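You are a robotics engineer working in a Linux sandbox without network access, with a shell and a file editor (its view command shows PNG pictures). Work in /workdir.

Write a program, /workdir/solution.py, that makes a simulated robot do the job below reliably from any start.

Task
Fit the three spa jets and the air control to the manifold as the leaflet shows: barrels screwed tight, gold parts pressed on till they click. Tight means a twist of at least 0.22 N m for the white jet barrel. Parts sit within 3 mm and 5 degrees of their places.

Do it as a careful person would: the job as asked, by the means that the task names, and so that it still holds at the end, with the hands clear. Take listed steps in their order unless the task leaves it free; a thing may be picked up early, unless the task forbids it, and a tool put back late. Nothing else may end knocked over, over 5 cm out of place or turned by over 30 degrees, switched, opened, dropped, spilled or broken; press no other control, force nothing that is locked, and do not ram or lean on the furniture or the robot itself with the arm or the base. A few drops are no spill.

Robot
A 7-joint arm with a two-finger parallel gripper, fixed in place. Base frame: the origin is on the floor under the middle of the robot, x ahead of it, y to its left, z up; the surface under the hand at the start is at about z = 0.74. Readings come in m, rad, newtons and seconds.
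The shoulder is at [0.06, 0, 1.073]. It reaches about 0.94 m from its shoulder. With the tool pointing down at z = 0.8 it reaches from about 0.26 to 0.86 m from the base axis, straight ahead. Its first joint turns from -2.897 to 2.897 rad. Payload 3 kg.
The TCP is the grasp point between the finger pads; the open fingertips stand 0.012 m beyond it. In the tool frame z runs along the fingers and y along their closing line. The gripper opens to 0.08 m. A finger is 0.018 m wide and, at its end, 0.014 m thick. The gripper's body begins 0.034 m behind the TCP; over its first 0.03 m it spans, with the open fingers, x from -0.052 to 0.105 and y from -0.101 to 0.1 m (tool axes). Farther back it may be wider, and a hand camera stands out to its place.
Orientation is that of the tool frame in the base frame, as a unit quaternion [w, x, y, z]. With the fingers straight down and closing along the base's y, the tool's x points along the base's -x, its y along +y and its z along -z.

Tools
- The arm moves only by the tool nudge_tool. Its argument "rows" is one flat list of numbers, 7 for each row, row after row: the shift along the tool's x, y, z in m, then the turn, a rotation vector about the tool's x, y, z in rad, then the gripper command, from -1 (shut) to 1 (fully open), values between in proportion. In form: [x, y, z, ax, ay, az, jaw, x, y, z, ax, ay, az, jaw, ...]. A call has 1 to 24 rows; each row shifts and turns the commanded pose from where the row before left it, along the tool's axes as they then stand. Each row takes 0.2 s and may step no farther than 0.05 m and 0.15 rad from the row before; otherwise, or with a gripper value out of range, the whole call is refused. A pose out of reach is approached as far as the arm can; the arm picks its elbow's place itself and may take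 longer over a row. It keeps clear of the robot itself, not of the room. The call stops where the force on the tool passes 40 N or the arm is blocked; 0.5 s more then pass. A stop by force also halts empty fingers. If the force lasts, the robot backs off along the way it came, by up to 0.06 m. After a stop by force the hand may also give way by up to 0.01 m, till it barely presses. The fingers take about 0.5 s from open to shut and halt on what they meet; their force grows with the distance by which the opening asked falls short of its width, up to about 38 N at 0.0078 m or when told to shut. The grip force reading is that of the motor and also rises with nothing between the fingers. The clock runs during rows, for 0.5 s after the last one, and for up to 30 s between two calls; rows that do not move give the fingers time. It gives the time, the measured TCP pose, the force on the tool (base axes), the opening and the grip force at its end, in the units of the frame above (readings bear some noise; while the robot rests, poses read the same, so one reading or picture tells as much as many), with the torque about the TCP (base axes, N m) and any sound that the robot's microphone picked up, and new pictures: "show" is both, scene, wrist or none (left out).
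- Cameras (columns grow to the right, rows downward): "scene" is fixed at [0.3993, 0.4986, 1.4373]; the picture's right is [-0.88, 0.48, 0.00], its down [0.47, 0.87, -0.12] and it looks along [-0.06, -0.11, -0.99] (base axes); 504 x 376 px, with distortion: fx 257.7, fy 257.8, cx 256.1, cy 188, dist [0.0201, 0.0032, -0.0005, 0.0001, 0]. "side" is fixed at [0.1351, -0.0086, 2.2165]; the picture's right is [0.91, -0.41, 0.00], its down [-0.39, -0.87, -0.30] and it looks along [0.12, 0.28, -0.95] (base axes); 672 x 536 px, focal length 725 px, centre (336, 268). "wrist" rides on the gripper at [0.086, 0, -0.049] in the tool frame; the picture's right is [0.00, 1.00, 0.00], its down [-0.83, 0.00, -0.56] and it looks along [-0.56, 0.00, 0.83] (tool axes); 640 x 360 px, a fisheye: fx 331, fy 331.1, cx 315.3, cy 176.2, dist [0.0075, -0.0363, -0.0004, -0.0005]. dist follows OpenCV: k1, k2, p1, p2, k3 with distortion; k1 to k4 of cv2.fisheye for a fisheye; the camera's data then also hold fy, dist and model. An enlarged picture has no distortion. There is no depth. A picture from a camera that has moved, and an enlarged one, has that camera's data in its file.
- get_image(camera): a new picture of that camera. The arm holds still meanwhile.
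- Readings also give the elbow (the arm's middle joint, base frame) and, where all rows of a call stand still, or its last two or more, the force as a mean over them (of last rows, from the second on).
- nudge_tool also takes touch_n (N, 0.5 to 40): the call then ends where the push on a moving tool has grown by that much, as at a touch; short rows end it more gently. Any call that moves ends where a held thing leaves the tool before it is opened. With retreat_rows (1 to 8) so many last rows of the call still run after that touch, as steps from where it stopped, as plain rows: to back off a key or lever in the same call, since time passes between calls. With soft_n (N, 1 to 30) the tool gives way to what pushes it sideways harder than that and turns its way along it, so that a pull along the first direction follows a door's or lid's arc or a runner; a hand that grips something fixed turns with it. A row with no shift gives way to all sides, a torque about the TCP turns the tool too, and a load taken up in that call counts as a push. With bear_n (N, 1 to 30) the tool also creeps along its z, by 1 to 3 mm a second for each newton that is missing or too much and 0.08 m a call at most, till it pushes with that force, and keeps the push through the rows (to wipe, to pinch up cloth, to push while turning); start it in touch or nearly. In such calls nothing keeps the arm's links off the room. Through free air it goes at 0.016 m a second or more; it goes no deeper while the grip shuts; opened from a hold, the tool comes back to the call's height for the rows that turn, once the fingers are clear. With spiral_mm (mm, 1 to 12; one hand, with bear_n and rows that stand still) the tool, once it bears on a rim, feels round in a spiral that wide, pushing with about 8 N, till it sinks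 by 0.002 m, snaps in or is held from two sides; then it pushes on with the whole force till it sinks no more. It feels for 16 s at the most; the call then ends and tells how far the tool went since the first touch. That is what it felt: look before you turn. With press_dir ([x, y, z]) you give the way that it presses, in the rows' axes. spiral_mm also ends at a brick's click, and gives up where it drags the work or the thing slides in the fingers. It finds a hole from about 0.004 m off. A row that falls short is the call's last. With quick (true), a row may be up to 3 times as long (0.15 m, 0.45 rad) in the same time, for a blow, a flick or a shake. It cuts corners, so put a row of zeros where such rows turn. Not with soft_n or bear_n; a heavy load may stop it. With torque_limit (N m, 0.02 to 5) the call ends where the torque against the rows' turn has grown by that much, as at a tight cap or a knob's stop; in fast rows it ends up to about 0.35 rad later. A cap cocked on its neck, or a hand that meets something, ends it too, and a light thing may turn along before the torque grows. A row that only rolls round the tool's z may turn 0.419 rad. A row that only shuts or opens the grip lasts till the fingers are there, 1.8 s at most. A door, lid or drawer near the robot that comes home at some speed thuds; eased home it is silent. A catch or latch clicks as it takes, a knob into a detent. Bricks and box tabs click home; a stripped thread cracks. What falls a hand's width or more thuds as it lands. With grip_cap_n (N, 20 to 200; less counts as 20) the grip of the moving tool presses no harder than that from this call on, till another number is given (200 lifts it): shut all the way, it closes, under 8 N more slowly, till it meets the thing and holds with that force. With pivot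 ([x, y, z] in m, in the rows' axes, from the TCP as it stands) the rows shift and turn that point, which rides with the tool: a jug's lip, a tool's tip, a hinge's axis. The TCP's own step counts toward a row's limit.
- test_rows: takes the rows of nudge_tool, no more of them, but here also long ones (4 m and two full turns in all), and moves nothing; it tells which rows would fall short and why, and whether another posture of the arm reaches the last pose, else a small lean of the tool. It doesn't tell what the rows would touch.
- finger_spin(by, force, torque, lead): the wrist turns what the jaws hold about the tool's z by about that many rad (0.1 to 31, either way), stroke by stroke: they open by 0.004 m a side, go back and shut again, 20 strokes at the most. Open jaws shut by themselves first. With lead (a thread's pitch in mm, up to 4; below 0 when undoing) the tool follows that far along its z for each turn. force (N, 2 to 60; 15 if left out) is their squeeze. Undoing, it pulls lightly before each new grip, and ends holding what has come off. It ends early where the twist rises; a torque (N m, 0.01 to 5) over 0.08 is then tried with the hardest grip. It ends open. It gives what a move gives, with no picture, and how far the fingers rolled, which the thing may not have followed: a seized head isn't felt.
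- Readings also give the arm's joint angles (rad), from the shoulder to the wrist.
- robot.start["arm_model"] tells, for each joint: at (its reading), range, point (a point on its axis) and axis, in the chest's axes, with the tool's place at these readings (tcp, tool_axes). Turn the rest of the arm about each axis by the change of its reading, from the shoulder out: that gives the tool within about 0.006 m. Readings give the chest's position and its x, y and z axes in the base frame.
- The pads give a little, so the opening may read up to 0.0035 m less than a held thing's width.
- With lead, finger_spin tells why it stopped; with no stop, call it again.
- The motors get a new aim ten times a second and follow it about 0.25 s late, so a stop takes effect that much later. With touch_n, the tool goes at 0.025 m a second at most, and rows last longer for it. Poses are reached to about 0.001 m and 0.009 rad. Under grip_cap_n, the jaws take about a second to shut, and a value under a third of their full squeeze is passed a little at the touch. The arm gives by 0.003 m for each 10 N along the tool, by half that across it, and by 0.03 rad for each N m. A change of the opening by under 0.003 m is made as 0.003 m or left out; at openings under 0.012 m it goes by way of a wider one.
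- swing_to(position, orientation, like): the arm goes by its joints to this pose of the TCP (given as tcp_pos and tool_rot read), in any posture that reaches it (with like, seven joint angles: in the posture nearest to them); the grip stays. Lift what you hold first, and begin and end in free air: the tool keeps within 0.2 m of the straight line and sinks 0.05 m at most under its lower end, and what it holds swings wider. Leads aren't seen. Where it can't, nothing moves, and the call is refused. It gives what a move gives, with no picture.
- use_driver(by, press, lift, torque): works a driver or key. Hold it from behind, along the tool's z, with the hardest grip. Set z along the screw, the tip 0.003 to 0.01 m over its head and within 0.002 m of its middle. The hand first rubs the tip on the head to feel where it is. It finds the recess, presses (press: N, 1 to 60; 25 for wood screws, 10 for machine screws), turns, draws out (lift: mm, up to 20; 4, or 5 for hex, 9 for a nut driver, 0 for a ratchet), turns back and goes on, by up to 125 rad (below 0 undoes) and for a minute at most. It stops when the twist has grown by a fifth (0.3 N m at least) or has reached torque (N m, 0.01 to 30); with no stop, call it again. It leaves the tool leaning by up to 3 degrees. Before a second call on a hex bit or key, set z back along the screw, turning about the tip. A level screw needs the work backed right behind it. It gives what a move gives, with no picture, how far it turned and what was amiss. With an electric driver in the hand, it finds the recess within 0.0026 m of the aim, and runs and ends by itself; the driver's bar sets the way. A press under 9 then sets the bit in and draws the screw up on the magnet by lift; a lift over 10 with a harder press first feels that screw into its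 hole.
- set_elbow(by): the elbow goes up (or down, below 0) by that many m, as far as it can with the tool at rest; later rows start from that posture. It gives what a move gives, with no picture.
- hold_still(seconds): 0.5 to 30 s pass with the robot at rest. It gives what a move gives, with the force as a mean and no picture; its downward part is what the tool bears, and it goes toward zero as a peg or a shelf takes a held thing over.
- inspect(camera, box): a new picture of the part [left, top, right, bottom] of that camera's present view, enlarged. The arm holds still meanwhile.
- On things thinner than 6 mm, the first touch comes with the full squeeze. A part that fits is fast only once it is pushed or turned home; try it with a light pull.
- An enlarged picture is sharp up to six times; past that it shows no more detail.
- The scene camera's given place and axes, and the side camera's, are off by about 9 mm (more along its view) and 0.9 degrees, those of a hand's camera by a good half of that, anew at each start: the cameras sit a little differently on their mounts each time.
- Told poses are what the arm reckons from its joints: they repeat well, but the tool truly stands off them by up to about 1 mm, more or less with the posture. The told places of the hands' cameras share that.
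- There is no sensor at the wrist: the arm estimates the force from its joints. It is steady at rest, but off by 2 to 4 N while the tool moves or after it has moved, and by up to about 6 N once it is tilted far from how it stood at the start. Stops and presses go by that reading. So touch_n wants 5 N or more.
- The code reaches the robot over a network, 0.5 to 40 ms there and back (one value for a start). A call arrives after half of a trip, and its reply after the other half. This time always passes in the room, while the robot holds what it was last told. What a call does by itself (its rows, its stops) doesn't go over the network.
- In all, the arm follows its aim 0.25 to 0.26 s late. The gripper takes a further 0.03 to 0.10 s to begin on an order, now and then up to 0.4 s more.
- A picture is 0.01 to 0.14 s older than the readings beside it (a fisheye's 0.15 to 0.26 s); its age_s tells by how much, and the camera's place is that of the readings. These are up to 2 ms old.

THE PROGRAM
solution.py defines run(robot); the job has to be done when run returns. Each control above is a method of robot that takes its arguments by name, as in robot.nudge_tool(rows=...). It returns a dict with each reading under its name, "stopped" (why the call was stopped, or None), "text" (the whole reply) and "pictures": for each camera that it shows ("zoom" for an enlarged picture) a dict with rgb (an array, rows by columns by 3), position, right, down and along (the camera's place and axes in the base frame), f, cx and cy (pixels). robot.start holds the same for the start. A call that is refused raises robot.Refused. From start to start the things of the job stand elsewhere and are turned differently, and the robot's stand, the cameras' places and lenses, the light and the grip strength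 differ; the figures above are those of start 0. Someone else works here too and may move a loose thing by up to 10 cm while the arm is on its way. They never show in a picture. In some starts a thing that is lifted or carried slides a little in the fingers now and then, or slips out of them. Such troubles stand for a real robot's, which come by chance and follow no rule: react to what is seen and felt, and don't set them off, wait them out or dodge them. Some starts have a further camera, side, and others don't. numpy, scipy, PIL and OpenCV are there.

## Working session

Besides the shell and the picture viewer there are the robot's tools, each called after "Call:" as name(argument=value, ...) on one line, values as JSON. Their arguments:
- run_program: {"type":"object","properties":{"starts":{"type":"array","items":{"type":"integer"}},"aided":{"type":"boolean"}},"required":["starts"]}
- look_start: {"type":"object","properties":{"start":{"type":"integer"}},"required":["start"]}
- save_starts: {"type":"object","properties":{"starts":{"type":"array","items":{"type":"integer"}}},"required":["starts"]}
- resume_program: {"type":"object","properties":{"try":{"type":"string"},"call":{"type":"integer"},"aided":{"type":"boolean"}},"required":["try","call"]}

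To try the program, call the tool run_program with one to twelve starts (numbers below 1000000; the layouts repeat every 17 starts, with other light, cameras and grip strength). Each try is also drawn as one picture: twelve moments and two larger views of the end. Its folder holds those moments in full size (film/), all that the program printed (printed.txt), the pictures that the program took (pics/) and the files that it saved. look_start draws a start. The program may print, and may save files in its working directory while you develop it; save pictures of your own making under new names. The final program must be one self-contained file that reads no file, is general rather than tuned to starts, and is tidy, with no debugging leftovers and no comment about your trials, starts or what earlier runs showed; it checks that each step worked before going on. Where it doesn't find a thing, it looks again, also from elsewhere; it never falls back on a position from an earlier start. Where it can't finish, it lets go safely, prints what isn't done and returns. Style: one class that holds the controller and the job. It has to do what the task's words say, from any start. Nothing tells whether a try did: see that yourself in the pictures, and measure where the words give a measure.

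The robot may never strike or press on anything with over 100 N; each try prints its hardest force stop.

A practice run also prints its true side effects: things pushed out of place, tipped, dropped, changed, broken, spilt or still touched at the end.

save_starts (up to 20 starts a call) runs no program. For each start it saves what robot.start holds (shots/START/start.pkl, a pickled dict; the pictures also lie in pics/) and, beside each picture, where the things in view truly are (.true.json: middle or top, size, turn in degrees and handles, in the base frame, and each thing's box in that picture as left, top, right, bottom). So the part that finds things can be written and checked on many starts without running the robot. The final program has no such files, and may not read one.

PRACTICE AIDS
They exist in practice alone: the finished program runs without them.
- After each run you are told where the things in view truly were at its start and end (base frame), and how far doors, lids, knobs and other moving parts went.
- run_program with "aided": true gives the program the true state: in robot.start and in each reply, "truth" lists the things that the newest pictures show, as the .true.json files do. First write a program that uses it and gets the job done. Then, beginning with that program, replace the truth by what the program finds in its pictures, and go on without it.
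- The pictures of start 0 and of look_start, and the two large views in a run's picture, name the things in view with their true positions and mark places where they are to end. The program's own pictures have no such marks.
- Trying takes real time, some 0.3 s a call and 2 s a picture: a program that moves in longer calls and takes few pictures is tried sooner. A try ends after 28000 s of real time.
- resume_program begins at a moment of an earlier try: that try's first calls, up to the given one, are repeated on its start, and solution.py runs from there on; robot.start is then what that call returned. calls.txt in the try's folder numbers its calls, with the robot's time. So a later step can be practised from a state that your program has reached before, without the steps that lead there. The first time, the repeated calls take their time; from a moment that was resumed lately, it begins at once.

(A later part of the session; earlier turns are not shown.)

Call:
run_program(starts=[34,35,36,37,38,39,40,41,42,43,44,45], aided=false)

```text
start 34: the program ran to its end; ended at 1078 s after 475 calls; force stops 0; side effects: none; picture: runs/048_start34/film.png
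truly, at the start (base frame, m): black gasket middle [0.207, 0.348, 0.76], turned -15.0 degrees; blue nozzle middle [0.062, 0.459, 0.754], turned -35.0 degrees; silver ball spout middle [0.665, 0.045, 0.756], turned -129.0 degrees; black gasket middle [0.228, 0.425, 0.76], turned -15.0 degrees; blue nozzle middle [0.431, 0.459, 0.754], turned -23.0 degrees; silver ball spout middle [0.631, -0.072, 0.756], turned -118.0 degrees; black gasket middle [0.248, 0.503, 0.76], turned -15.0 degrees; blue nozzle middle [0.305, 0.612, 0.754], turned 34.0 degrees; silver ball spout middle [0.547, 0.434, 0.756], turned -144.0 degrees; red air spool middle [0.773, 0.301, 0.76], turned 47.0 degrees; white jet barrel middle [0.097, 0.676, 0.763], turned -88.0 degrees; gold face ring middle [0.354, 0.234, 0.752], turned 128.0 degrees; white jet barrel middle [0.003, 0.575, 0.763], turned -66.0 degrees; gold face ring middle [0.467, 0.166, 0.752], turned -51.0 degrees; white jet barrel middle [0.152, 0.759, 0.763], turned -80.0 degrees; gold face ring middle [0.783, 0.158, 0.752], turned 145.0 degrees
truly, at the end (base frame, m): black gasket middle [0.334, 0.437, 0.817], turned 28.0 degrees; blue nozzle middle [0.062, 0.459, 0.754], turned -35.0 degrees; silver ball spout middle [0.665, 0.045, 0.756], turned -129.0 degrees; black gasket middle [0.45, 0.321, 0.804], turned -22.0 degrees; blue nozzle middle [0.431, 0.459, 0.754], turned -23.0 degrees; silver ball spout middle [0.631, -0.072, 0.756], turned -118.0 degrees; black gasket middle [0.392, 0.38, 0.804], turned 124.0 degrees; blue nozzle middle [0.305, 0.612, 0.754], turned 34.0 degrees; silver ball spout middle [0.547, 0.434, 0.756], turned -144.0 degrees; red air spool middle [0.773, 0.301, 0.76], turned 47.0 degrees;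 white jet barrel middle [0.097, 0.676, 0.763], turned -88.0 degrees; gold face ring middle [0.354, 0.234, 0.752], turned 128.0 degrees; white jet barrel middle [0.003, 0.575, 0.763], turned -66.0 degrees; gold face ring middle [0.467, 0.166, 0.752], turned -51.0 degrees; white jet barrel middle [0.152, 0.759, 0.763], turned -80.0 degrees; gold face ring middle [0.783, 0.158, 0.752], turned 145.0 degrees
The gasket for port 2: the gasket clung to its peg.
The gasket for port 2: the gasket clung to its peg.
The gasket for port 3: the gasket clung to its peg.
The gasket for port 3: the gasket is no longer where it was.
The gasket for port 3: the gasket had shifted in the fingers.
The gasket for port 4: the gasket is no longer where it was.
The gasket for port 4: the gasket clung to its peg.
The gasket for port 4: the gasket doesn't sit right.
Stopping, as no gasket was found. Not done: the gasket on port 4, the nozzle on port 2, the nozzle on port 3, the nozzle on port 4, the barrel on port 2, the barrel on port 3, the barrel on port 4, the spout on port 2, the spout on port 3, the spout on port 4, the ring on port 2, the ring on port 3, the ring on port 4, the spool on port 1, the cap on port 1.

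start 35: the program ran to its end; ended at 900 s after 386 calls; force stops 1, the hardest at 40 N; side effects: none; picture: runs/048_start35/film.png
truly, at the start (base frame, m): black gasket middle [0.2, 0.467, 0.76], turned -53.0 degrees; blue nozzle middle [0.084, 0.524, 0.754], turned 55.0 degrees; silver ball spout middle [0.773, 0.064, 0.756], turned 147.0 degrees; black gasket middle [0.264, 0.515, 0.76], turned -53.0 degrees; blue nozzle middle [0.375, 0.273, 0.754], turned -33.0 degrees; silver ball spout middle [0.691, 0.05, 0.756], turned 85.0 degrees; black gasket middle [0.327, 0.563, 0.76], turned -53.0 degrees; blue nozzle middle [0.15, 0.654, 0.754], turned 88.0 degrees; silver ball spout middle [0.696, 0.254, 0.756], turned -73.0 degrees; red air spool middle [0.736, -0.109, 0.76], turned 164.0 degrees; white jet barrel middle [0.317, 0.35, 0.763], turned -107.0 degrees; gold face ring middle [0.562, 0.07, 0.752], turned 161.0 degrees; white jet barrel middle [0.477, 0.471, 0.763], turned -7.0 degrees; gold face ring middle [0.326, 0.224, 0.752], turned 155.0 degrees; white jet barrel middle [0.027, 0.637, 0.763], turned -173.0 degrees; gold face ring middle [0.608, 0.358, 0.752], turned 142.0 degrees
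truly, at the end (base frame, m): black gasket middle [0.369, 0.402, 0.804], turned -22.0 degrees; blue nozzle middle [0.427, 0.343, 0.824], turned 55.0 degrees; silver ball spout middle [0.369, 0.402, 0.86], turned 147.0 degrees; black gasket middle [0.485, 0.286, 0.804], turned -52.0 degrees; blue nozzle middle [0.485, 0.285, 0.824], turned 57.0 degrees; silver ball spout middle [0.427, 0.344, 0.86], turned 85.0 degrees; black gasket middle [0.427, 0.344, 0.804], turned -38.0 degrees; blue nozzle middle [0.37, 0.401, 0.824], turned 85.0 degrees; silver ball spout middle [0.485, 0.286, 0.86], turned -54.0 degrees; red air spool middle [0.544, 0.228, 0.826], turned 167.0 degrees; white jet barrel middle [0.485, 0.286, 0.829], turned -27.0 degrees; gold face ring middle [0.369, 0.402, 0.855], turned 161.0 degrees; white jet barrel middle [0.427, 0.344, 0.829], turned -80.0 degrees; gold face ring middle [0.427, 0.344, 0.855], turned -164.0 degrees; white jet barrel middle [0.369, 0.402, 0.829], turned 175.0 degrees; gold face ring middle [0.485, 0.286, 0.855], turned -149.0 degrees
The gasket for port 3: the gasket slipped out of the fingers.
The cap for port 1: the cap had shifted in the fingers.
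All parts are fitted.

start 36: the program ran to its end; ended at 827 s after 343 calls; force stops 0; side effects: none; picture: runs/048_start36/film.png
truly, at the start (base frame, m): black gasket middle [0.218, 0.488, 0.76], turned -46.0 degrees; blue nozzle middle [0.272, 0.4, 0.754], turned 146.0 degrees; silver ball spout middle [0.668, 0.0, 0.756], turned -32.0 degrees; black gasket middle [0.275, 0.544, 0.76], turned -46.0 degrees; blue nozzle middle [0.388, 0.502, 0.754], turned -66.0 degrees; silver ball spout middle [0.621, 0.285, 0.756], turned -159.0 degrees; black gasket middle [0.332, 0.6, 0.76], turned -46.0 degrees; blue nozzle middle [0.127, 0.368, 0.754], turned 70.0 degrees; silver ball spout middle [0.426, 0.454, 0.756], turned -127.0 degrees; red air spool middle [0.702, 0.29, 0.76], turned 14.0 degrees; white jet barrel middle [0.294, 0.734, 0.763], turned 74.0 degrees; gold face ring middle [0.506, 0.065, 0.752], turned 56.0 degrees; white jet barrel middle [0.306, 0.248, 0.763], turned -92.0 degrees; gold face ring middle [0.749, 0.07, 0.752], turned -16.0 degrees; white jet barrel middle [0.094, 0.553, 0.763], turned 67.0 degrees; gold face ring middle [0.48, 0.392, 0.752], turned -153.0 degrees
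truly, at the end (base frame, m): black gasket middle [0.392, 0.379, 0.804], turned -22.0 degrees; blue nozzle middle [0.391, 0.379, 0.824], turned -124.0 degrees; silver ball spout middle [0.334, 0.437, 0.86], turned -32.0 degrees; black gasket middle [0.45, 0.321, 0.804], turned -35.0 degrees; blue nozzle middle [0.45, 0.321, 0.824], turned -156.0 degrees; silver ball spout middle [0.391, 0.379, 0.86], turned -159.0 degrees; black gasket middle [0.333, 0.437, 0.804], turned -38.0 degrees; blue nozzle middle [0.334, 0.436, 0.824], turned 70.0 degrees; silver ball spout middle [0.449, 0.321, 0.86], turned 133.0 degrees; red air spool middle [0.508, 0.263, 0.826], turned 13.0 degrees; white jet barrel middle [0.334, 0.437, 0.829], turned 64.0 degrees; gold face ring middle [0.392, 0.379, 0.855], turned 56.0 degrees; white jet barrel middle [0.45, 0.321, 0.829], turned -146.0 degrees; gold face ring middle [0.334, 0.437, 0.855], turned -17.0 degrees; white jet barrel middle [0.392, 0.379, 0.829], turned 53.0 degrees; gold face ring middle [0.45, 0.321, 0.855], turned 118.0 degrees
All parts are fitted.

start 37: the program ran to its end; ended at 813 s after 346 calls; force stops 1, the hardest at 40 N; side effects: none; picture: runs/048_start37/film.png
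truly, at the start (base frame, m): black gasket middle [0.156, 0.683, 0.76], turned -77.0 degrees; blue nozzle middle [0.137, 0.803, 0.754], turned -143.0 degrees; silver ball spout middle [0.547, 0.113, 0.756], turned -139.0 degrees; black gasket middle [0.234, 0.702, 0.76], turned -77.0 degrees; blue nozzle middle [0.298, 0.52, 0.754], turned -1.0 degrees; silver ball spout middle [0.461, 0.221, 0.756], turned 134.0 degrees; black gasket middle [0.312, 0.72, 0.76], turned -77.0 degrees; blue nozzle middle [0.388, 0.434, 0.754], turned -125.0 degrees; silver ball spout middle [0.358, 0.393, 0.756], turned 122.0 degrees; red air spool middle [0.555, 0.283, 0.76], turned -117.0 degrees; white jet barrel middle [0.038, 0.753, 0.763], turned 163.0 degrees; gold face ring middle [0.727, 0.164, 0.752], turned -166.0 degrees; white jet barrel middle [0.07, 0.592, 0.763], turned -87.0 degrees; gold face ring middle [0.57, 0.513, 0.752], turned 173.0 degrees; white jet barrel middle [0.392, 0.656, 0.763], turned -40.0 degrees; gold face ring middle [0.737, 0.43, 0.752], turned -4.0 degrees
truly, at the end (base frame, m): black gasket middle [0.334, 0.578, 0.804], turned -50.0 degrees; blue nozzle middle [0.334, 0.579, 0.824], turned -143.0 degrees; silver ball spout middle [0.334, 0.579, 0.86], turned -140.0 degrees; black gasket middle [0.392, 0.52, 0.804], turned -51.0 degrees; blue nozzle middle [0.392, 0.52, 0.824], turned 89.0 degrees; silver ball spout middle [0.392, 0.52, 0.86], turned 134.0 degrees; black gasket middle [0.45, 0.462, 0.804], turned -52.0 degrees; blue nozzle middle [0.45, 0.463, 0.824], turned -27.0 degrees; silver ball spout middle [0.45, 0.463, 0.86], turned 173.0 degrees; red air spool middle [0.508, 0.405, 0.826], turned -118.0 degrees; white jet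 barrel middle [0.334, 0.578, 0.829], turned 150.0 degrees; gold face ring middle [0.334, 0.578, 0.855], turned -166.0 degrees; white jet barrel middle [0.392, 0.52, 0.829], turned -101.0 degrees; gold face ring middle [0.45, 0.462, 0.855], turned -98.0 degrees; white jet barrel middle [0.45, 0.462, 0.829], turned -135.0 degrees; gold face ring middle [0.392, 0.52, 0.855], turned -24.0 degrees
All parts are fitted.

start 38: the program ran to its end; ended at 426 s after 199 calls; force stops 0; side effects: jet gasket1 is still touched; picture: runs/048_start38/film.png
truly, at the start (base frame, m): black gasket middle [0.149, 0.538, 0.76], turned -42.0 degrees; blue nozzle middle [0.37, 0.588, 0.754], turned 64.0 degrees; silver ball spout middle [0.521, 0.127, 0.756], turned -97.0 degrees; black gasket middle [0.203, 0.598, 0.76], turned -42.0 degrees; blue nozzle middle [-0.109, 0.615, 0.754], turned 30.0 degrees; silver ball spout middle [0.606, 0.242, 0.756], turned 76.0 degrees; black gasket middle [0.257, 0.657, 0.76], turned -42.0 degrees; blue nozzle middle [0.108, 0.809, 0.754], turned -163.0 degrees; silver ball spout middle [0.741, 0.229, 0.756], turned 26.0 degrees; red air spool middle [0.536, 0.278, 0.76], turned -4.0 degrees; white jet barrel middle [-0.047, 0.653, 0.763], turned -25.0 degrees; gold face ring middle [0.414, 0.465, 0.752], turned 105.0 degrees; white jet barrel middle [0.077, 0.747, 0.763], turned -30.0 degrees; gold face ring middle [0.393, 0.247, 0.752], turned -90.0 degrees; white jet barrel middle [0.024, 0.572, 0.763], turned 179.0 degrees; gold face ring middle [0.656, 0.33, 0.752], turned -88.0 degrees
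truly, at the end (base frame, m): black gasket middle [0.145, 0.538, 0.76], turned -42.0 degrees; blue nozzle middle [0.37, 0.588, 0.754], turned 64.0 degrees; silver ball spout middle [0.521, 0.127, 0.756], turned -97.0 degrees; black gasket middle [0.135, 0.572, 1.031], turned -165.0 degrees; blue nozzle middle [-0.109, 0.615, 0.754], turned 30.0 degrees; silver ball spout middle [0.606, 0.242, 0.756], turned 76.0 degrees; black gasket middle [0.255, 0.652, 0.76], turned -45.0 degrees; blue nozzle middle [0.108, 0.809, 0.754], turned -163.0 degrees; silver ball spout middle [0.741, 0.229, 0.756], turned 26.0 degrees; red air spool middle [0.536, 0.278, 0.76], turned -4.0 degrees; white jet barrel middle [-0.047, 0.653, 0.763], turned -25.0 degrees; gold face ring middle [0.414, 0.465, 0.752], turned 105.0 degrees; white jet barrel middle [0.077, 0.747, 0.763], turned -30.0 degrees; gold face ring middle [0.393, 0.247, 0.752], turned -90.0 degrees; white jet barrel middle [0.024, 0.572, 0.763], turned 179.0 degrees; gold face ring middle [0.656, 0.33, 0.752], turned -88.0 degrees
The gasket for port 2: the gasket clung to its peg.
The gasket for port 2: the gasket slipped out of the fingers.
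The gasket for port 2: the fingers met something on their way to the gasket.
The gasket for port 2: the fingers met something on their way to the gasket.
The gasket for port 2: the fingers met something on their way to the gasket.
The gasket for port 2: the fingers met something on their way to the gasket.
The gasket for port 2: the fingers met something on their way to the gasket.
The gasket for port 2: the fingers met something on their way to the gasket.
The gasket for port 2: the fingers met something on their way to the gasket.
The gasket for port 2: the fingers met something on their way to the gasket.
The gasket for port 2: the fingers met something on their way to the gasket.
The gasket for port 2: the fingers met something on their way to the gasket.
Stopping, as the gasket couldn't be fitted. Not done: the gasket on port 2, the gasket on port 3, the gasket on port 4, the nozzle on port 2, the nozzle on port 3, the nozzle on port 4, the barrel on port 2, the barrel on port 3, the barrel on port 4, the spout on port 2, the spout on port 3, the spout on port 4, the ring on port 2, the ring on port 3, the ring on port 4, the spool on port 1, the cap on port 1.

start 39: the program ran to its end; ended at 965 s after 415 calls; force stops 0; side effects: none; picture: runs/048_start39/film.png
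truly, at the start (base frame, m): black gasket middle [0.192, 0.47, 0.76], turned -45.0 degrees; blue nozzle middle [0.362, 0.333, 0.754], turned -37.0 degrees; silver ball spout middle [0.638, -0.026, 0.756], turned 114.0 degrees; black gasket middle [0.248, 0.527, 0.76], turned -45.0 degrees; blue nozzle middle [0.125, 0.539, 0.754], turned -34.0 degrees; silver ball spout middle [0.324, 0.295, 0.756], turned -83.0 degrees; black gasket middle [0.305, 0.583, 0.76], turned -45.0 degrees; blue nozzle middle [0.417, 0.56, 0.754], turned -113.0 degrees; silver ball spout middle [0.569, 0.059, 0.756], turned -42.0 degrees; red air spool middle [0.658, 0.268, 0.76], turned 131.0 degrees; white jet barrel middle [0.029, 0.602, 0.763], turned -140.0 degrees; gold face ring middle [0.77, 0.148, 0.752], turned 117.0 degrees; white jet barrel middle [0.238, 0.844, 0.763], turned -142.0 degrees; gold face ring middle [0.599, 0.167, 0.752], turned 118.0 degrees; white jet barrel middle [0.225, 0.632, 0.763], turned 54.0 degrees; gold face ring middle [0.694, 0.034, 0.752], turned 164.0 degrees
truly, at the end (base frame, m): black gasket middle [0.369, 0.472, 0.804], turned -3.0 degrees; blue nozzle middle [0.485, 0.357, 0.824], turned 43.0 degrees; silver ball spout middle [0.369, 0.473, 0.86], turned 113.0 degrees; black gasket middle [0.426, 0.413, 0.804], turned -42.0 degrees; blue nozzle middle [0.369, 0.473, 0.824], turned -34.0 degrees; silver ball spout middle [0.485, 0.357, 0.86], turned -83.0 degrees; black gasket middle [0.486, 0.356, 0.804], turned -40.0 degrees; blue nozzle middle [0.428, 0.414, 0.824], turned 167.0 degrees; silver ball spout middle [0.427, 0.415, 0.86], turned -42.0 degrees; red air spool middle [0.544, 0.299, 0.826], turned 130.0 degrees; white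 jet barrel middle [0.427, 0.414, 0.829], turned -148.0 degrees; gold face ring middle [0.427, 0.414, 0.855], turned 117.0 degrees; white jet barrel middle [0.369, 0.472, 0.829], turned -64.0 degrees; gold face ring middle [0.485, 0.356, 0.855], turned 119.0 degrees; white jet barrel middle [0.485, 0.356, 0.829], turned 38.0 degrees; gold face ring middle [0.369, 0.472, 0.855], turned 164.0 degrees
The gasket for port 3: the gasket clung to its peg.
The gasket for port 3: the gasket clung to its peg.
The gasket for port 3: the gasket clung to its peg.
The gasket for port 3: the gasket is no longer where it was.
All parts are fitted.

start 40: the program ran to its end; ended at 988 s after 447 calls; force stops 1, the hardest at 40 N; side effects: none; picture: runs/048_start40/film.png
truly, at the start (base frame, m): black gasket middle [0.513, 0.266, 0.76], turned -79.0 degrees; blue nozzle middle [0.771, 0.46, 0.754], turned 20.0 degrees; silver ball spout middle [0.496, -0.465, 0.756], turned -25.0 degrees; black gasket middle [0.592, 0.282, 0.76], turned -79.0 degrees; blue nozzle middle [0.67, 0.6, 0.754], turned -171.0 degrees; silver ball spout middle [0.809, -0.442, 0.756], turned -52.0 degrees; black gasket middle [0.67, 0.297, 0.76], turned -79.0 degrees; blue nozzle middle [0.499, 0.382, 0.754], turned -139.0 degrees; silver ball spout middle [0.744, -0.174, 0.756], turned -100.0 degrees; red air spool middle [0.696, -0.353, 0.76], turned 98.0 degrees; white jet barrel middle [0.719, 0.391, 0.763], turned -17.0 degrees; gold face ring middle [0.526, -0.041, 0.752], turned 56.0 degrees; white jet barrel middle [0.533, 0.474, 0.763], turned 36.0 degrees; gold face ring middle [0.619, -0.218, 0.752], turned 98.0 degrees; white jet barrel middle [0.879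, 0.293, 0.763], turned -32.0 degrees; gold face ring middle [0.509, -0.341, 0.752], turned -115.0 degrees
truly, at the end (base frame, m): black gasket middle [0.645, 0.173, 0.804], turned -61.0 degrees; blue nozzle middle [0.645, 0.092, 0.824], turned 90.0 degrees; silver ball spout middle [0.645, 0.174, 0.86], turned -26.0 degrees; black gasket middle [0.646, 0.009, 0.804], turned -85.0 degrees; blue nozzle middle [0.645, 0.173, 0.824], turned -143.0 degrees; silver ball spout middle [0.645, 0.091, 0.86], turned -82.0 degrees; black gasket middle [0.645, 0.091, 0.804], turned -30.0 degrees; blue nozzle middle [0.646, 0.009, 0.824], turned -139.0 degrees; silver ball spout middle [0.644, 0.009, 0.86], turned -100.0 degrees; red air spool middle [0.645, -0.073, 0.826], turned 99.0 degrees; white jet barrel middle [0.645, 0.091, 0.829], turned -31.0 degrees; gold face ring middle [0.645, 0.009, 0.855], turned 126.0 degrees; white jet barrel middle [0.645, 0.173, 0.829], turned 23.0 degrees; gold face ring middle [0.645, 0.091, 0.855], turned 98.0 degrees; white jet barrel middle [0.645, 0.009, 0.829], turned -47.0 degrees; gold face ring middle [0.645, 0.173, 0.855], turned -107.0 degrees
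The gasket for port 2: the gasket clung to its peg.
The gasket for port 2: the gasket had shifted in the fingers.
The gasket for port 3: the gasket clung to its peg.
The gasket for port 3: the gasket is no longer where it was.
The barrel for port 3: the barrel slipped out of the fingers.
All parts are fitted.

start 41: the program ran to its end; ended at 893 s after 389 calls; force stops 0; side effects: none; picture: runs/048_start41/film.png
truly, at the start (base frame, m): black gasket middle [0.575, -0.127, 0.76], turned -132.0 degrees; blue nozzle middle [0.36, -0.135, 0.754], turned 26.0 degrees; silver ball spout middle [0.259, -0.361, 0.756], turned -19.0 degrees; black gasket middle [0.635, -0.181, 0.76], turned -132.0 degrees; blue nozzle middle [0.505, -0.069, 0.754], turned -51.0 degrees; silver ball spout middle [0.451, -0.366, 0.756], turned -70.0 degrees; black gasket middle [0.694, -0.234, 0.76], turned -132.0 degrees; blue nozzle middle [0.538, -0.319, 0.754], turned 121.0 degrees; silver ball spout middle [0.35, -0.447, 0.756], turned 88.0 degrees; red air spool middle [0.079, -0.555, 0.76], turned -169.0 degrees; white jet barrel middle [0.411, -0.181, 0.763], turned 72.0 degrees; gold face ring middle [0.048, -0.486, 0.752], turned -146.0 degrees; white jet barrel middle [0.665, -0.039, 0.763], turned 10.0 degrees; gold face ring middle [0.176, -0.327, 0.752], turned 135.0 degrees; white jet barrel middle [0.849, -0.152, 0.763], turned 100.0 degrees; gold face ring middle [0.146, -0.698, 0.752], turned -162.0 degrees
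truly, at the end (base frame, m): black gasket middle [0.357, -0.344, 0.804], turned -141.0 degrees; blue nozzle middle [0.414, -0.286, 0.824], turned 77.0 degrees; silver ball spout middle [0.415, -0.286, 0.86], turned 71.0 degrees; black gasket middle [0.414, -0.286, 0.804], turned -141.0 degrees; blue nozzle middle [0.473, -0.228, 0.824], turned -51.0 degrees; silver ball spout middle [0.357, -0.344, 0.86], turned -151.0 degrees; black gasket middle [0.473, -0.229, 0.804], turned -172.0 degrees; blue nozzle middle [0.356, -0.344, 0.824], turned 51.0 degrees; silver ball spout middle [0.473, -0.227, 0.86], turned -2.0 degrees; red air spool middle [0.298, -0.402, 0.826], turned -169.0 degrees; white jet barrel middle [0.356, -0.344, 0.829], turned 153.0 degrees; gold face ring middle [0.414, -0.286, 0.855], turned -156.0 degrees; white jet barrel middle [0.414, -0.286, 0.829], turned 2.0 degrees; gold face ring middle [0.356, -0.344, 0.855], turned 175.0 degrees; white jet barrel middle [0.472, -0.228, 0.829], turned 97.0 degrees; gold face ring middle [0.472, -0.228, 0.855], turned -162.0 degrees
The gasket for port 3: the gasket clung to its peg.
The spool for port 1: the fingers met something on their way to the spool.
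The spool for port 1: the spool is no longer where it was.
The spool for port 1: the spool had shifted in the fingers.
All parts are fitted.

start 42: the program ran to its end; ended at 859 s after 351 calls; force stops 0; side effects: none; picture: runs/048_start42/film.png
truly, at the start (base frame, m): black gasket middle [0.157, 0.462, 0.76], turned -32.0 degrees; blue nozzle middle [-0.045, 0.646, 0.754], turned 68.0 degrees; silver ball spout middle [0.598, -0.088, 0.756], turned 149.0 degrees; black gasket middle [0.199, 0.529, 0.76], turned -32.0 degrees; blue nozzle middle [0.282, 0.365, 0.754], turned 114.0 degrees; silver ball spout middle [0.743, 0.054, 0.756], turned 124.0 degrees; black gasket middle [0.242, 0.597, 0.76], turned -32.0 degrees; blue nozzle middle [0.198, 0.376, 0.754], turned -122.0 degrees; silver ball spout middle [0.378, 0.219, 0.756], turned -83.0 degrees; red air spool middle [0.587, 0.063, 0.76], turned 114.0 degrees; white jet barrel middle [0.318, 0.671, 0.763], turned 74.0 degrees; gold face ring middle [0.685, -0.069, 0.752], turned 11.0 degrees; white jet barrel middle [0.124, 0.614, 0.763], turned 56.0 degrees; gold face ring middle [0.655, 0.245, 0.752], turned 4.0 degrees; white jet barrel middle [0.225, 0.735, 0.763], turned -4.0 degrees; gold face ring middle [0.657, 0.11, 0.752], turned 140.0 degrees
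truly, at the end (base frame, m): black gasket middle [0.45, 0.322, 0.804], turned 41.0 degrees; blue nozzle middle [0.333, 0.437, 0.824], turned 69.0 degrees; silver ball spout middle [0.334, 0.437, 0.86], turned 149.0 degrees; black gasket middle [0.392, 0.378, 0.804], turned 13.0 degrees; blue nozzle middle [0.45, 0.321, 0.824], turned -156.0 degrees; silver ball spout middle [0.392, 0.379, 0.86], turned 124.0 degrees; black gasket middle [0.334, 0.437, 0.804], turned -37.0 degrees; blue nozzle middle [0.392, 0.379, 0.824], turned -143.0 degrees; silver ball spout middle [0.45, 0.321, 0.86], turned -63.0 degrees; red air spool middle [0.508, 0.263, 0.826], turned 114.0 degrees; white jet barrel middle [0.45, 0.321, 0.829], turned 62.0 degrees; gold face ring middle [0.334, 0.437, 0.855], turned 12.0 degrees; white jet barrel middle [0.392, 0.379, 0.829], turned 41.0 degrees; gold face ring middle [0.45, 0.321, 0.855], turned 3.0 degrees; white jet barrel middle [0.334, 0.437, 0.829], turned -78.0 degrees; gold face ring middle [0.392, 0.379, 0.855], turned 131.0 degrees
All parts are fitted.

start 43: the program ran to its end; ended at 857 s after 374 calls; force stops 0; side effects: none; picture: runs/048_start43/film.png
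truly, at the start (base frame, m): black gasket middle [0.171, 0.558, 0.76], turned -60.0 degrees; blue nozzle middle [0.122, 0.481, 0.754], turned 61.0 degrees; silver ball spout middle [0.299, 0.233, 0.756], turned -104.0 degrees; black gasket middle [0.24, 0.599, 0.76], turned -60.0 degrees; blue nozzle middle [0.224, 0.285, 0.754], turned 9.0 degrees; silver ball spout middle [0.744, 0.037, 0.756], turned -155.0 degrees; black gasket middle [0.31, 0.639, 0.76], turned -60.0 degrees; blue nozzle middle [0.47, 0.424, 0.754], turned 17.0 degrees; silver ball spout middle [0.569, 0.29, 0.756], turned 61.0 degrees; red air spool middle [0.423, 0.081, 0.76], turned -93.0 degrees; white jet barrel middle [0.152, 0.339, 0.763], turned -108.0 degrees; gold face ring middle [0.62, 0.014, 0.752], turned 62.0 degrees; white jet barrel middle [0.02, 0.635, 0.763], turned 137.0 degrees; gold face ring middle [0.624, 0.181, 0.752], turned 22.0 degrees; white jet barrel middle [0.281, 0.812, 0.763], turned 137.0 degrees; gold face ring middle [0.446, 0.19, 0.752], turned -173.0 degrees
truly, at the end (base frame, m): black gasket middle [0.299, 0.473, 0.804], turned 30.0 degrees; blue nozzle middle [0.299, 0.472, 0.824], turned 60.0 degrees; silver ball spout middle [0.356, 0.414, 0.86], turned -104.0 degrees; black gasket middle [0.415, 0.356, 0.804], turned -83.0 degrees; blue nozzle middle [0.357, 0.414, 0.824], turned 9.0 degrees; silver ball spout middle [0.299, 0.472, 0.86], turned -155.0 degrees; black gasket middle [0.356, 0.414, 0.804], turned -62.0 degrees; blue nozzle middle [0.415, 0.356, 0.824], turned -73.0 degrees; silver ball spout middle [0.415, 0.357, 0.86], turned 61.0 degrees; red air spool middle [0.473, 0.299, 0.826], turned -94.0 degrees; white jet barrel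 middle [0.414, 0.356, 0.829], turned -124.0 degrees; gold face ring middle [0.298, 0.472, 0.855], turned 61.0 degrees; white jet barrel middle [0.356, 0.414, 0.829], turned 124.0 degrees; gold face ring middle [0.356, 0.414, 0.855], turned 22.0 degrees; white jet barrel middle [0.298, 0.472, 0.829], turned 54.0 degrees; gold face ring middle [0.414, 0.356, 0.855], turned -133.0 degrees
The gasket for port 3: the gasket clung to its peg.
The gasket for port 4: the gasket is no longer where it was.
The gasket for port 4: the gasket is no longer where it was.
All parts are fitted.

start 44: the program ran to its end; ended at 656 s after 365 calls; force stops 1, the hardest at 40 N; side effects: none; picture: runs/048_start44/film.png
truly, at the start (base frame, m): black gasket middle [0.46, -0.041, 0.76], turned -131.0 degrees; blue nozzle middle [0.544, 0.038, 0.754], turned -44.0 degrees; silver ball spout middle [0.3, -0.213, 0.756], turned -35.0 degrees; black gasket middle [0.52, -0.093, 0.76], turned -131.0 degrees; blue nozzle middle [0.535, 0.099, 0.754], turned 178.0 degrees; silver ball spout middle [0.096, -0.38, 0.756], turned 57.0 degrees; black gasket middle [0.58, -0.146, 0.76], turned -131.0 degrees; blue nozzle middle [0.688, -0.085, 0.754], turned 93.0 degrees; silver ball spout middle [-0.031, -0.633, 0.756], turned 171.0 degrees; red air spool middle [0.189, -0.614, 0.76], turned 161.0 degrees; white jet barrel middle [0.792, -0.001, 0.763], turned -7.0 degrees; gold face ring middle [0.188, -0.452, 0.752], turned -6.0 degrees; white jet barrel middle [0.397, -0.158, 0.763], turned 98.0 degrees; gold face ring middle [0.326, -0.628, 0.752], turned -128.0 degrees; white jet barrel middle [0.639, 0.072, 0.763], turned 75.0 degrees; gold face ring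 middle [0.088, -0.698, 0.752], turned -12.0 degrees
truly, at the end (base frame, m): black gasket middle [0.722, -0.164, 0.746], turned -41.0 degrees; blue nozzle middle [0.544, 0.038, 0.754], turned -44.0 degrees; silver ball spout middle [0.3, -0.213, 0.756], turned -35.0 degrees; black gasket middle [0.357, -0.343, 0.804], turned -127.0 degrees; blue nozzle middle [0.535, 0.099, 0.754], turned 178.0 degrees; silver ball spout middle [0.096, -0.38, 0.756], turned 57.0 degrees; black gasket middle [0.712, -0.166, 0.742], turned -170.0 degrees; blue nozzle middle [0.688, -0.085, 0.754], turned 93.0 degrees; silver ball spout middle [-0.031, -0.633, 0.756], turned 171.0 degrees; red air spool middle [0.189, -0.614, 0.76], turned 161.0 degrees; white jet barrel middle [0.792, -0.001, 0.763], turned -7.0 degrees; gold face ring middle [0.188, -0.452, 0.752], turned -6.0 degrees; white jet barrel middle [0.397, -0.158, 0.763], turned 98.0 degrees; gold face ring middle [0.326, -0.628, 0.752], turned -128.0 degrees; white jet barrel middle [0.639, 0.072, 0.763], turned 75.0 degrees; gold face ring middle [0.088, -0.698, 0.752], turned -12.0 degrees
The gasket for port 3: the gasket slipped out of the fingers.
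The gasket for port 3: the fingers met something on their way to the gasket.
The gasket for port 3: the fingers met something on their way to the gasket.
The gasket for port 3: the fingers met something on their way to the gasket.
The gasket for port 3: the fingers met something on their way to the gasket.
The gasket for port 3: the fingers met something on their way to the gasket.
The gasket for port 3: the fingers met something on their way to the gasket.
The gasket for port 3: the fingers met something on their way to the gasket.
The gasket for port 3: the fingers met something on their way to the gasket.
The gasket for port 3: the fingers met something on their way to the gasket.
The gasket for port 3: the fingers met something on their way to the gasket.
The gasket for port 3: the fingers met something on their way to the gasket.
Stopping, as the gasket couldn't be fitted. Not done: the gasket on port 3, the gasket on port 4, the nozzle on port 2, the nozzle on port 3, the nozzle on port 4, the barrel on port 2, the barrel on port 3, the barrel on port 4, the spout on port 2, the spout on port 3, the spout on port 4, the ring on port 2, the ring on port 3, the ring on port 4, the spool on port 1, the cap on port 1.

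start 45: the program ran to its end; ended at 892 s after 383 calls; force stops 2, the hardest at 40 N; side effects: none; picture: runs/048_start45/film.png
truly, at the start (base frame, m): black gasket middle [0.474, 0.391, 0.76], turned -91.0 degrees; blue nozzle middle [0.449, 0.214, 0.754], turned -150.0 degrees; silver ball spout middle [0.692, -0.02, 0.756], turned 76.0 degrees; black gasket middle [0.554, 0.389, 0.76], turned -91.0 degrees; blue nozzle middle [0.728, 0.3, 0.754], turned -131.0 degrees; silver ball spout middle [0.606, -0.233, 0.756], turned -100.0 degrees; black gasket middle [0.634, 0.387, 0.76], turned -91.0 degrees; blue nozzle middle [0.586, 0.47, 0.754], turned -112.0 degrees; silver ball spout middle [0.516, -0.023, 0.756], turned -161.0 degrees; red air spool middle [0.576, -0.428, 0.76], turned 108.0 degrees; white jet barrel middle [0.806, 0.324, 0.763], turned 121.0 degrees; gold face ring middle [0.493, -0.238, 0.752], turned 10.0 degrees; white jet barrel middle [0.532, 0.621, 0.763], turned -149.0 degrees; gold face ring middle [0.434, 0.133, 0.752], turned -16.0 degrees; white jet barrel middle [0.469, 0.473, 0.763], turned 134.0 degrees; gold face ring middle [0.704, 0.086, 0.752], turned -166.0 degrees
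truly, at the end (base frame, m): black gasket middle [0.595, 0.223, 0.804], turned -106.0 degrees; blue nozzle middle [0.595, 0.06, 0.824], turned -100.0 degrees; silver ball spout middle [0.595, 0.141, 0.86], turned 36.0 degrees; black gasket middle [0.596, 0.142, 0.804], turned -90.0 degrees; blue nozzle middle [0.595, 0.142, 0.824], turned -131.0 degrees; silver ball spout middle [0.595, 0.224, 0.86], turned -101.0 degrees; black gasket middle [0.595, 0.06, 0.804], turned -125.0 degrees; blue nozzle middle [0.595, 0.223, 0.824], turned -112.0 degrees; silver ball spout middle [0.595, 0.06, 0.86], turned -81.0 degrees; red air spool middle [0.595, -0.023, 0.826], turned 107.0 degrees; white jet barrel middle [0.595, 0.059, 0.829], turned 155.0 degrees; gold face ring middle [0.595, 0.223, 0.855], turned 10.0 degrees; white jet barrel middle [0.595, 0.223, 0.829], turned -162.0 degrees; gold face ring middle [0.595, 0.141, 0.855], turned -16.0 degrees; white jet barrel middle [0.595, 0.141, 0.829], turned 118.0 degrees; gold face ring middle [0.595, 0.059, 0.855], turned 104.0 degrees
The gasket for port 2: the gasket clung to its peg.
The gasket for port 3: the gasket slipped out of the fingers.
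All parts are fitted.
```

```bash
cd /workdir; ls runs/048_start34 runs/048_start38 | head -30; cat runs/048_start38/calls.txt | cut -c1-200 | sed -n 20,90p
```

```text
runs/048_start34:
calls.txt
film
film.png
pics
printed.txt
solution.py

runs/048_start38:
calls.txt
film
film.png
pics
printed.txt
solution.py
20 36.7 s inspect
21 39.2 s nudge_tool
22 39.2 s inspect
23 57.2 s nudge_tool
24 58.7 s nudge_tool
25 58.8 s inspect
26 61.9 s nudge_tool
27 62.0 s inspect
28 64.3 s nudge_tool
29 65.4 s nudge_tool
30 66.3 s nudge_tool
31 68.2 s nudge_tool
32 70.4 s nudge_tool
33 72.5 s nudge_tool
34 73.5 s nudge_tool
35 74.6 s nudge_tool
36 77.7 s nudge_tool
37 77.8 s inspect
38 80.9 s nudge_tool
39 80.9 s inspect
40 83.3 s nudge_tool
41 84.4 s nudge_tool
42 85.8 s nudge_tool
43 87.3 s nudge_tool
44 88.3 s hold_still
45 90.7 s nudge_tool
46 90.7 s inspect
47 93.4 s nudge_tool
48 93.4 s inspect
49 98.1 s nudge_tool
50 98.1 s inspect
51 100.5 s nudge_tool
52 100.5 s inspect
53 113.6 s nudge_tool
54 113.7 s inspect
55 119.2 s nudge_tool
56 119.2 s inspect
57 124.7 s nudge_tool
58 124.7 s inspect
59 128.4 s nudge_tool
60 128.4 s inspect
61 133.8 s nudge_tool
62 133.8 s inspect
63 136.2 s nudge_tool
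64 136.2 s inspect
65 148.9 s nudge_tool
66 148.9 s inspect
67 152.3 s nudge_tool
68 152.3 s inspect
69 157.1 s nudge_tool
70 157.1 s inspect
71 161.7 s nudge_tool
72 161.7 s inspect
73 165.1 s nudge_tool
74 165.1 s inspect
75 169.4 s nudge_tool
76 169.4 s inspect
77 171.7 s nudge_tool
78 171.7 s inspect
79 185.0 s nudge_tool
80 185.0 s inspect
81 189.8 s nudge_tool
82 189.8 s inspect
83 196.7 s nudge_tool
84 196.7 s inspect
85 201.4 s nudge_tool
86 201.4 s inspect
87 207.4 s nudge_tool
88 207.4 s inspect
89 209.9 s nudge_tool
90 209.9 s inspect
```

View /workdir/runs/048_start38/film.png

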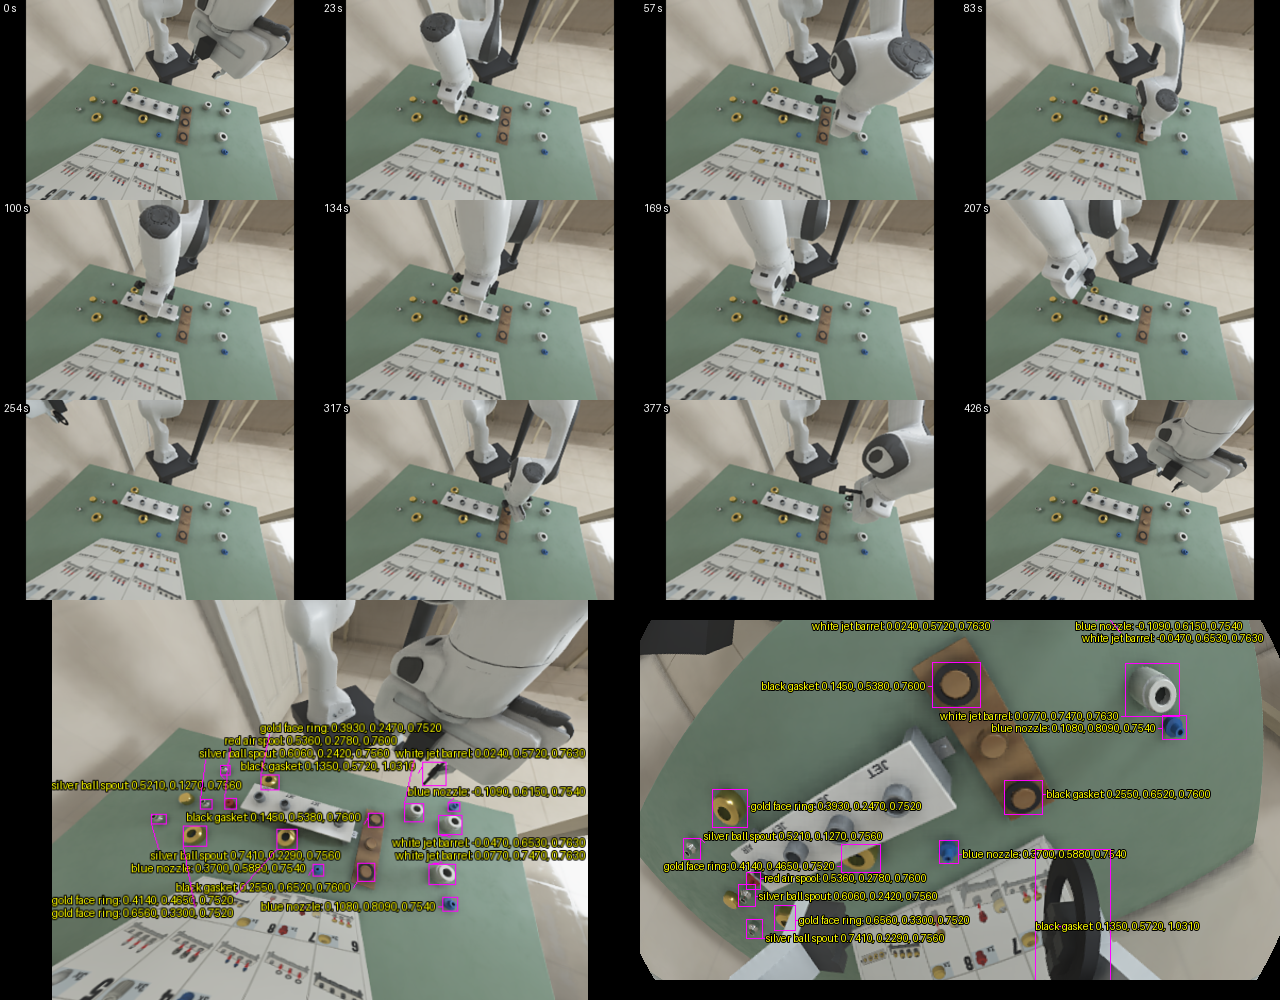

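```bash
cd /workdir; ls runs/048_start38/pics | head -60; ls dev; ls runs | head -80 | tr '\n' ' '
```

```text
000_scene.json
000_scene.png
000_side.json
000_side.png
000_wrist.json
000_wrist.png
004_zoom.json
004_zoom.png
006_zoom.json
006_zoom.png
009_zoom.json
009_zoom.png
011_zoom.json
011_zoom.png
014_zoom.json
014_zoom.png
016_zoom.json
016_zoom.png
018_zoom.json
018_zoom.png
021_zoom.json
021_zoom.png
025_zoom.json
025_zoom.png
027_zoom.json
027_zoom.png
031_zoom.json
031_zoom.png
033_zoom.json
033_zoom.png
046_zoom.json
046_zoom.png
048_zoom.json
048_zoom.png
057_zoom.json
057_zoom.png
060_zoom.json
060_zoom.png
062_zoom.json
062_zoom.png
065_zoom.json
065_zoom.png
068_zoom.json
068_zoom.png
070_zoom.json
070_zoom.png
073_zoom.json
073_zoom.png
075_zoom.json
075_zoom.png
078_zoom.json
078_zoom.png
080_zoom.json
080_zoom.png
083_zoom.json
083_zoom.png
085_zoom.json
085_zoom.png
088_zoom.json
088_zoom.png
__pycache__
ba.npy
base.py
c1.py
cal.pkl
drop.py
drop2.py
e1.py
e2.py
e3.py
e4.py
e5.py
e5lib.py
e6.py
lg.sh
mk.sh
mont.py
off.py
p1.py
p2.py
p2b.py
ph.py
sol.py
sol_half.py
sol_mid.py
sol_v1.py
sol_v2.py
sol_v3.py
sol_v4.py
sol_v5.py
st.pkl
sum.py
t1.py
t10.py
t11.py
t12.py
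t2.py
t20.py
t21.py
t22.py
t23.py
t3.log
t3.py
t4.py
t5.py
t6.py
t7.py
t8.py
t9.py
tail.py
v1.py
vz.py
x.py
002_start0 003_start0 004_start0 005_start0 006_start11 007_start0 008_start0 009_start0 010_start0 011_start0 012_start17 012_start23 013_start17 013_start18 013_start19 013_start20 013_start21 013_start22 013_start23 013_start24 013_start25 014_start26 014_start27 014_start28 014_start29 014_start30 014_start31 014_start32 014_start33 015_start0 016_start0 017_start0 018_start0 019_start0 020_start1 020_start2 020_start3 020_start4 021_start0 022_start0 023_start1 023_start2 023_start3 023_start5 024_start0 025_start12 025_start2 025_start3 025_start4 025_start5 025_start6 026_start4 027_start10 027_start7 027_start8 027_start9 028_start7 029_start8 030_start7 031_start10 031_start11 031_start14 031_start7 032_start11 032_start14 032_start7 033_start0 033_start1 033_start10 033_start11 033_start13 033_start14 033_start15 033_start16 033_start7 033_start8 033_start9 034_start0 035_start14 036_start0 
```

```bash
cd /workdir; cat dev/mont.py; cd runs/048_start38/pics; python3 /workdir/dev/mont.py /tmp/m.png 4 400 031_zoom.png 033_zoom.png 046_zoom.png 048_zoom.png 057_zoom.png 060_zoom.png 062_zoom.png 065_zoom.png; cd /workdir; cat dev/e3.py | head -60; cat dev/e4.py | head -70
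```

```text
import sys
from PIL import Image, ImageDraw
out=sys.argv[1]; cols=int(sys.argv[2]); sz=int(sys.argv[3]); fs=sys.argv[4:]
ims=[Image.open(f).convert('RGB') for f in fs]
h=max(int(sz*im.height/im.width) for im in ims)
M=Image.new('RGB',(sz*cols,h*((len(ims)+cols-1)//cols)))
for j,im in enumerate(ims):
    im=im.resize((sz,int(sz*im.height/im.width)),Image.LANCZOS)
    ImageDraw.Draw(im).text((3,3),fs[j].split('/')[-1],fill=(255,255,0))
    M.paste(im,((j%cols)*sz,(j//cols)*h))
M.save(out)
def run(robot):
    b=B(robot)
    sc=robot.start['pictures']['scene']; C=sc['position']
    P=np.array([0.45,-0.2,1.02])
    v=P+[0,0,0.06]-C; v/=np.linalg.norm(v)
    z=np.array([0,0,-1.0]); z-=v*(z@v); z/=np.linalg.norm(z)
    out=[]
    for k,jaw in ((0,1),(0,-1),(1,1),(1,0),(1,-1)):
        if k==0: y=v; x=np.cross(y,z)
        else: x=-v; y=np.cross(z,x)
        R=np.array([x,y,z]).T
        b.jaw=jaw
        b.go(P,R); b.go(P,R); b.take(robot.hold_still(seconds=0.5)); b.log('h')
        d=P+[0,0,0.06]-C; u=sc['cx']+sc['f']*(d@sc['right'])/(d@sc['along']); w=sc['cy']+sc['f']*(d@sc['down'])/(d@sc['along'])
        r=robot.inspect(camera='scene',box=[int(u-75),max(0,int(w-60)),int(u+75),int(w+60)])
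        r2=robot.get_image(camera='wrist'); w=r2['pictures']['wrist']
        print(list(r2), b.R.T@(w['position']-b.p))
        r3=robot.inspect(camera='wrist',box=[130,220,500,360]) if k==1 else None
        out.append((b.p,b.R,r['pictures']['zoom']))
    pickle.dump(out,open('hand.pkl','wb'))
def proj(b,P):
    pc=b.p+b.R@CAM_P; d=b.R.T@(np.array(P)-pc)
    x,y,z=d[1],d@[-0.83,0,-0.56],d@[-0.56,0,0.83]
    th=np.arctan2(np.hypot(x,y),z); r=np.hypot(x,y)+1e-9
    return 315+331*th*x/r,176+331*th*y/r
def zoomat(b,P,half):
    u,v=proj(b,P)
    return b.robot.inspect(camera='wrist',box=[int(u-half),int(v-half),int(u+half),int(v+half)])
def run(robot):
    b=B(robot)
    T=[('barrel',[0.097,0.676,0.763]),('gasket',[0.228,0.425,0.76]),('nozzle',[0.305,0.612,0.754]),('port',[0.3333,0.4367,0.812]),('air',[0.5069,0.2626,0.812]),
       ('ring',[0.467,0.166,0.752]),('cap',[0.5525,0.0921,0.75]),('spout',[0.665,0.045,0.756]),('spool',[0.773,0.301,0.76])]
    out=[]
    for n,P in T:
        az=np.arctan2(P[1],P[0]-0.06)
        V=[(az-1.0,0.0,0.2,65),(az+2.2,0.0,0.2,65),(az+0.8,0.5,0.25,55),(az+0.9,-0.6,0.22,55)]
        if n in('nozzle',): V[1]=(az+1.8,0,0.2,65)
        for yaw,pitch,dist,half in V:
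            p,R=b.campose(P,yaw,pitch,dist)
            b.go(np.array([*(b.p[:2]+p[:2])/2,max(p[2],b.p[2],0.95)]),R)
            b.go(p,R); b.take(robot.hold_still(seconds=0.5)); b.log(n)
            out.append((n,P,b.p,b.R,b.q,zoomat(b,P,half)['pictures']['zoom']))
        b.go(b.p+[0,0,0.1])
    pickle.dump(out,open('views.pkl','wb'))
```

View /tmp/m.png

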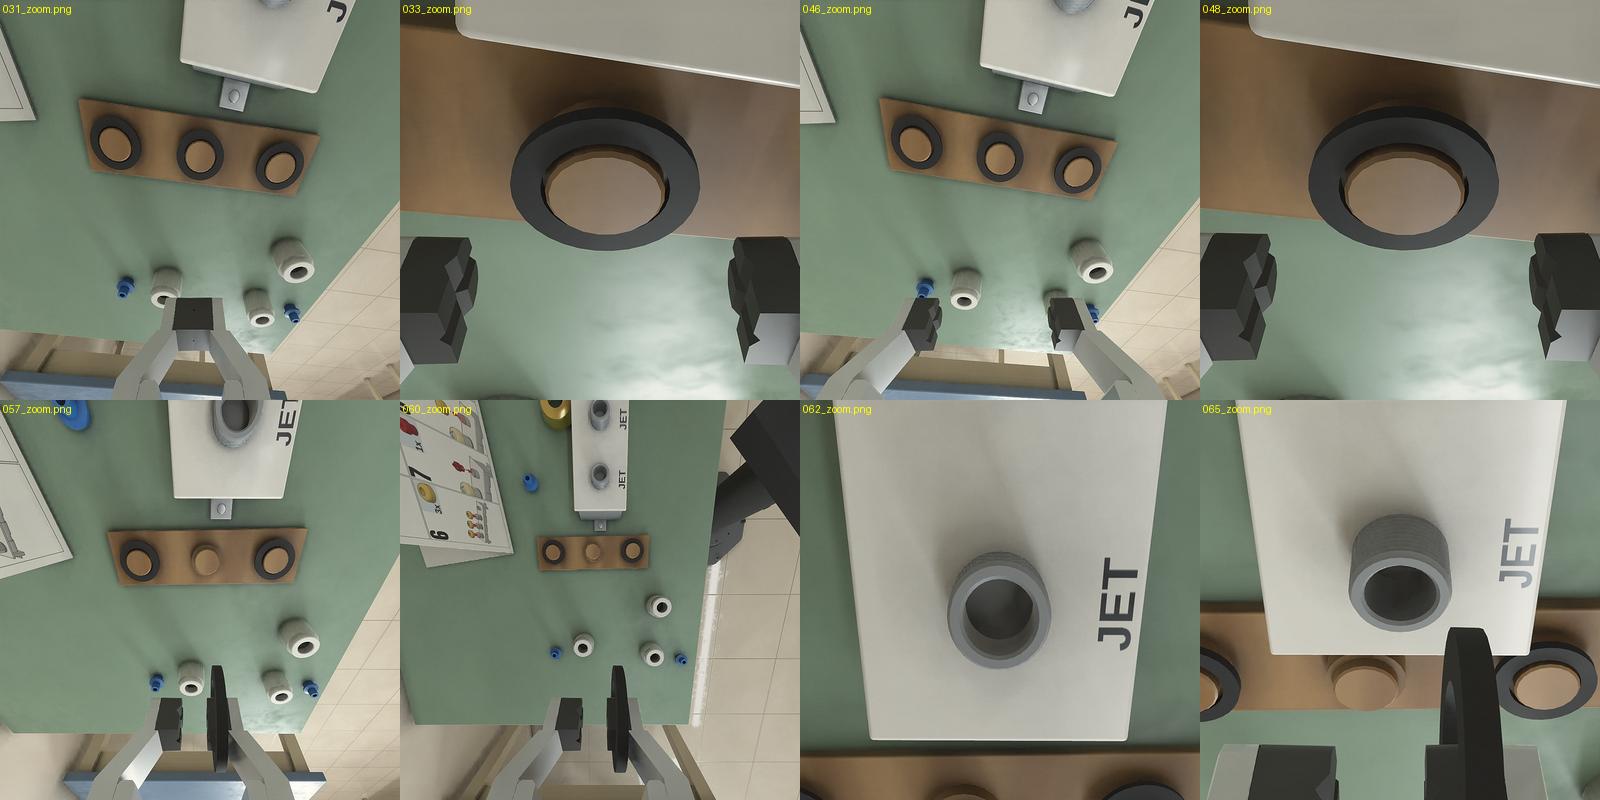

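```bash
cd /workdir; for r in 007 008 009 010 011 015 016 017 018 019; do d=$(ls -d runs/${r}_*); echo "== $d: $(wc -l < $d/printed.txt) lines; $(wc -l < $d/calls.txt) calls"; done; cat dev/e6.py | head -80
```

```text
== runs/007_start0: 124 lines; 153 calls
== runs/008_start0: 76 lines; 59 calls
== runs/009_start0: 80 lines; 48 calls
== runs/010_start0: 20 lines; 53 calls
== runs/011_start0: 138 lines; 132 calls
== runs/015_start0: 1 lines; 29 calls
== runs/016_start0: 3 lines; 46 calls
== runs/017_start0: 12 lines; 21 calls
== runs/018_start0: 0 lines; 46 calls
== runs/019_start0: 0 lines; 98 calls
def press(b,k,z):
    for f in (12,20,30):
        b.drop(k,z,f)
        if 'click' in b.r['text']: break
    print({k:v for k,v in b.r.items() if k not in('text','truth')})
def run(robot):
    b=E(robot); b.jaw=0.63
    b.to(b.p+[0,0,0.1])
    b.pick([0.6646,0.0445,0.74],0.0375,0.015,0.9,'spout')
    b.hover(0,0.0375+0.057); b.drop(0,0.0375+0.036); b.hz(); b.free(0.015)
    b.pick([0.4663,0.1657,0.74],0.0145,0.057,0.8,'ring')
    b.hover(0,0.0145+0.082); b.drop(0,0.0145+0.034); press(b,0,0.0145+0.028); b.hz(); b.free(0.057)
    b.pick([0.7727,0.3005,0.74],0.028,0.028,0.8,'spool')
    b.hover(3,0.028+0.028); b.drop(3,0.028+0.0); b.hz(); b.free(0.028)
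    b.pick([0.5531,0.0922,0.74],0.0145,0.04,0.8)
    b.hover(3,0.0145+0.052); b.drop(3,0.0145+0.028); press(b,3,0.0145+0.022); b.hz(); b.free(0.04)
    b.to(b.p+[0,0,0.1])
    for k in (0,3):
        p,R=b.campose(PORT[k]+[0,0,0.035],0.8,-0.5,0.25); b.go(p,R); robot.hold_still(seconds=0.5); b.zoom(k=4)
    print([t for t in robot.get_image(camera='scene')['truth'] if t['centre'][2]>0.8])
```

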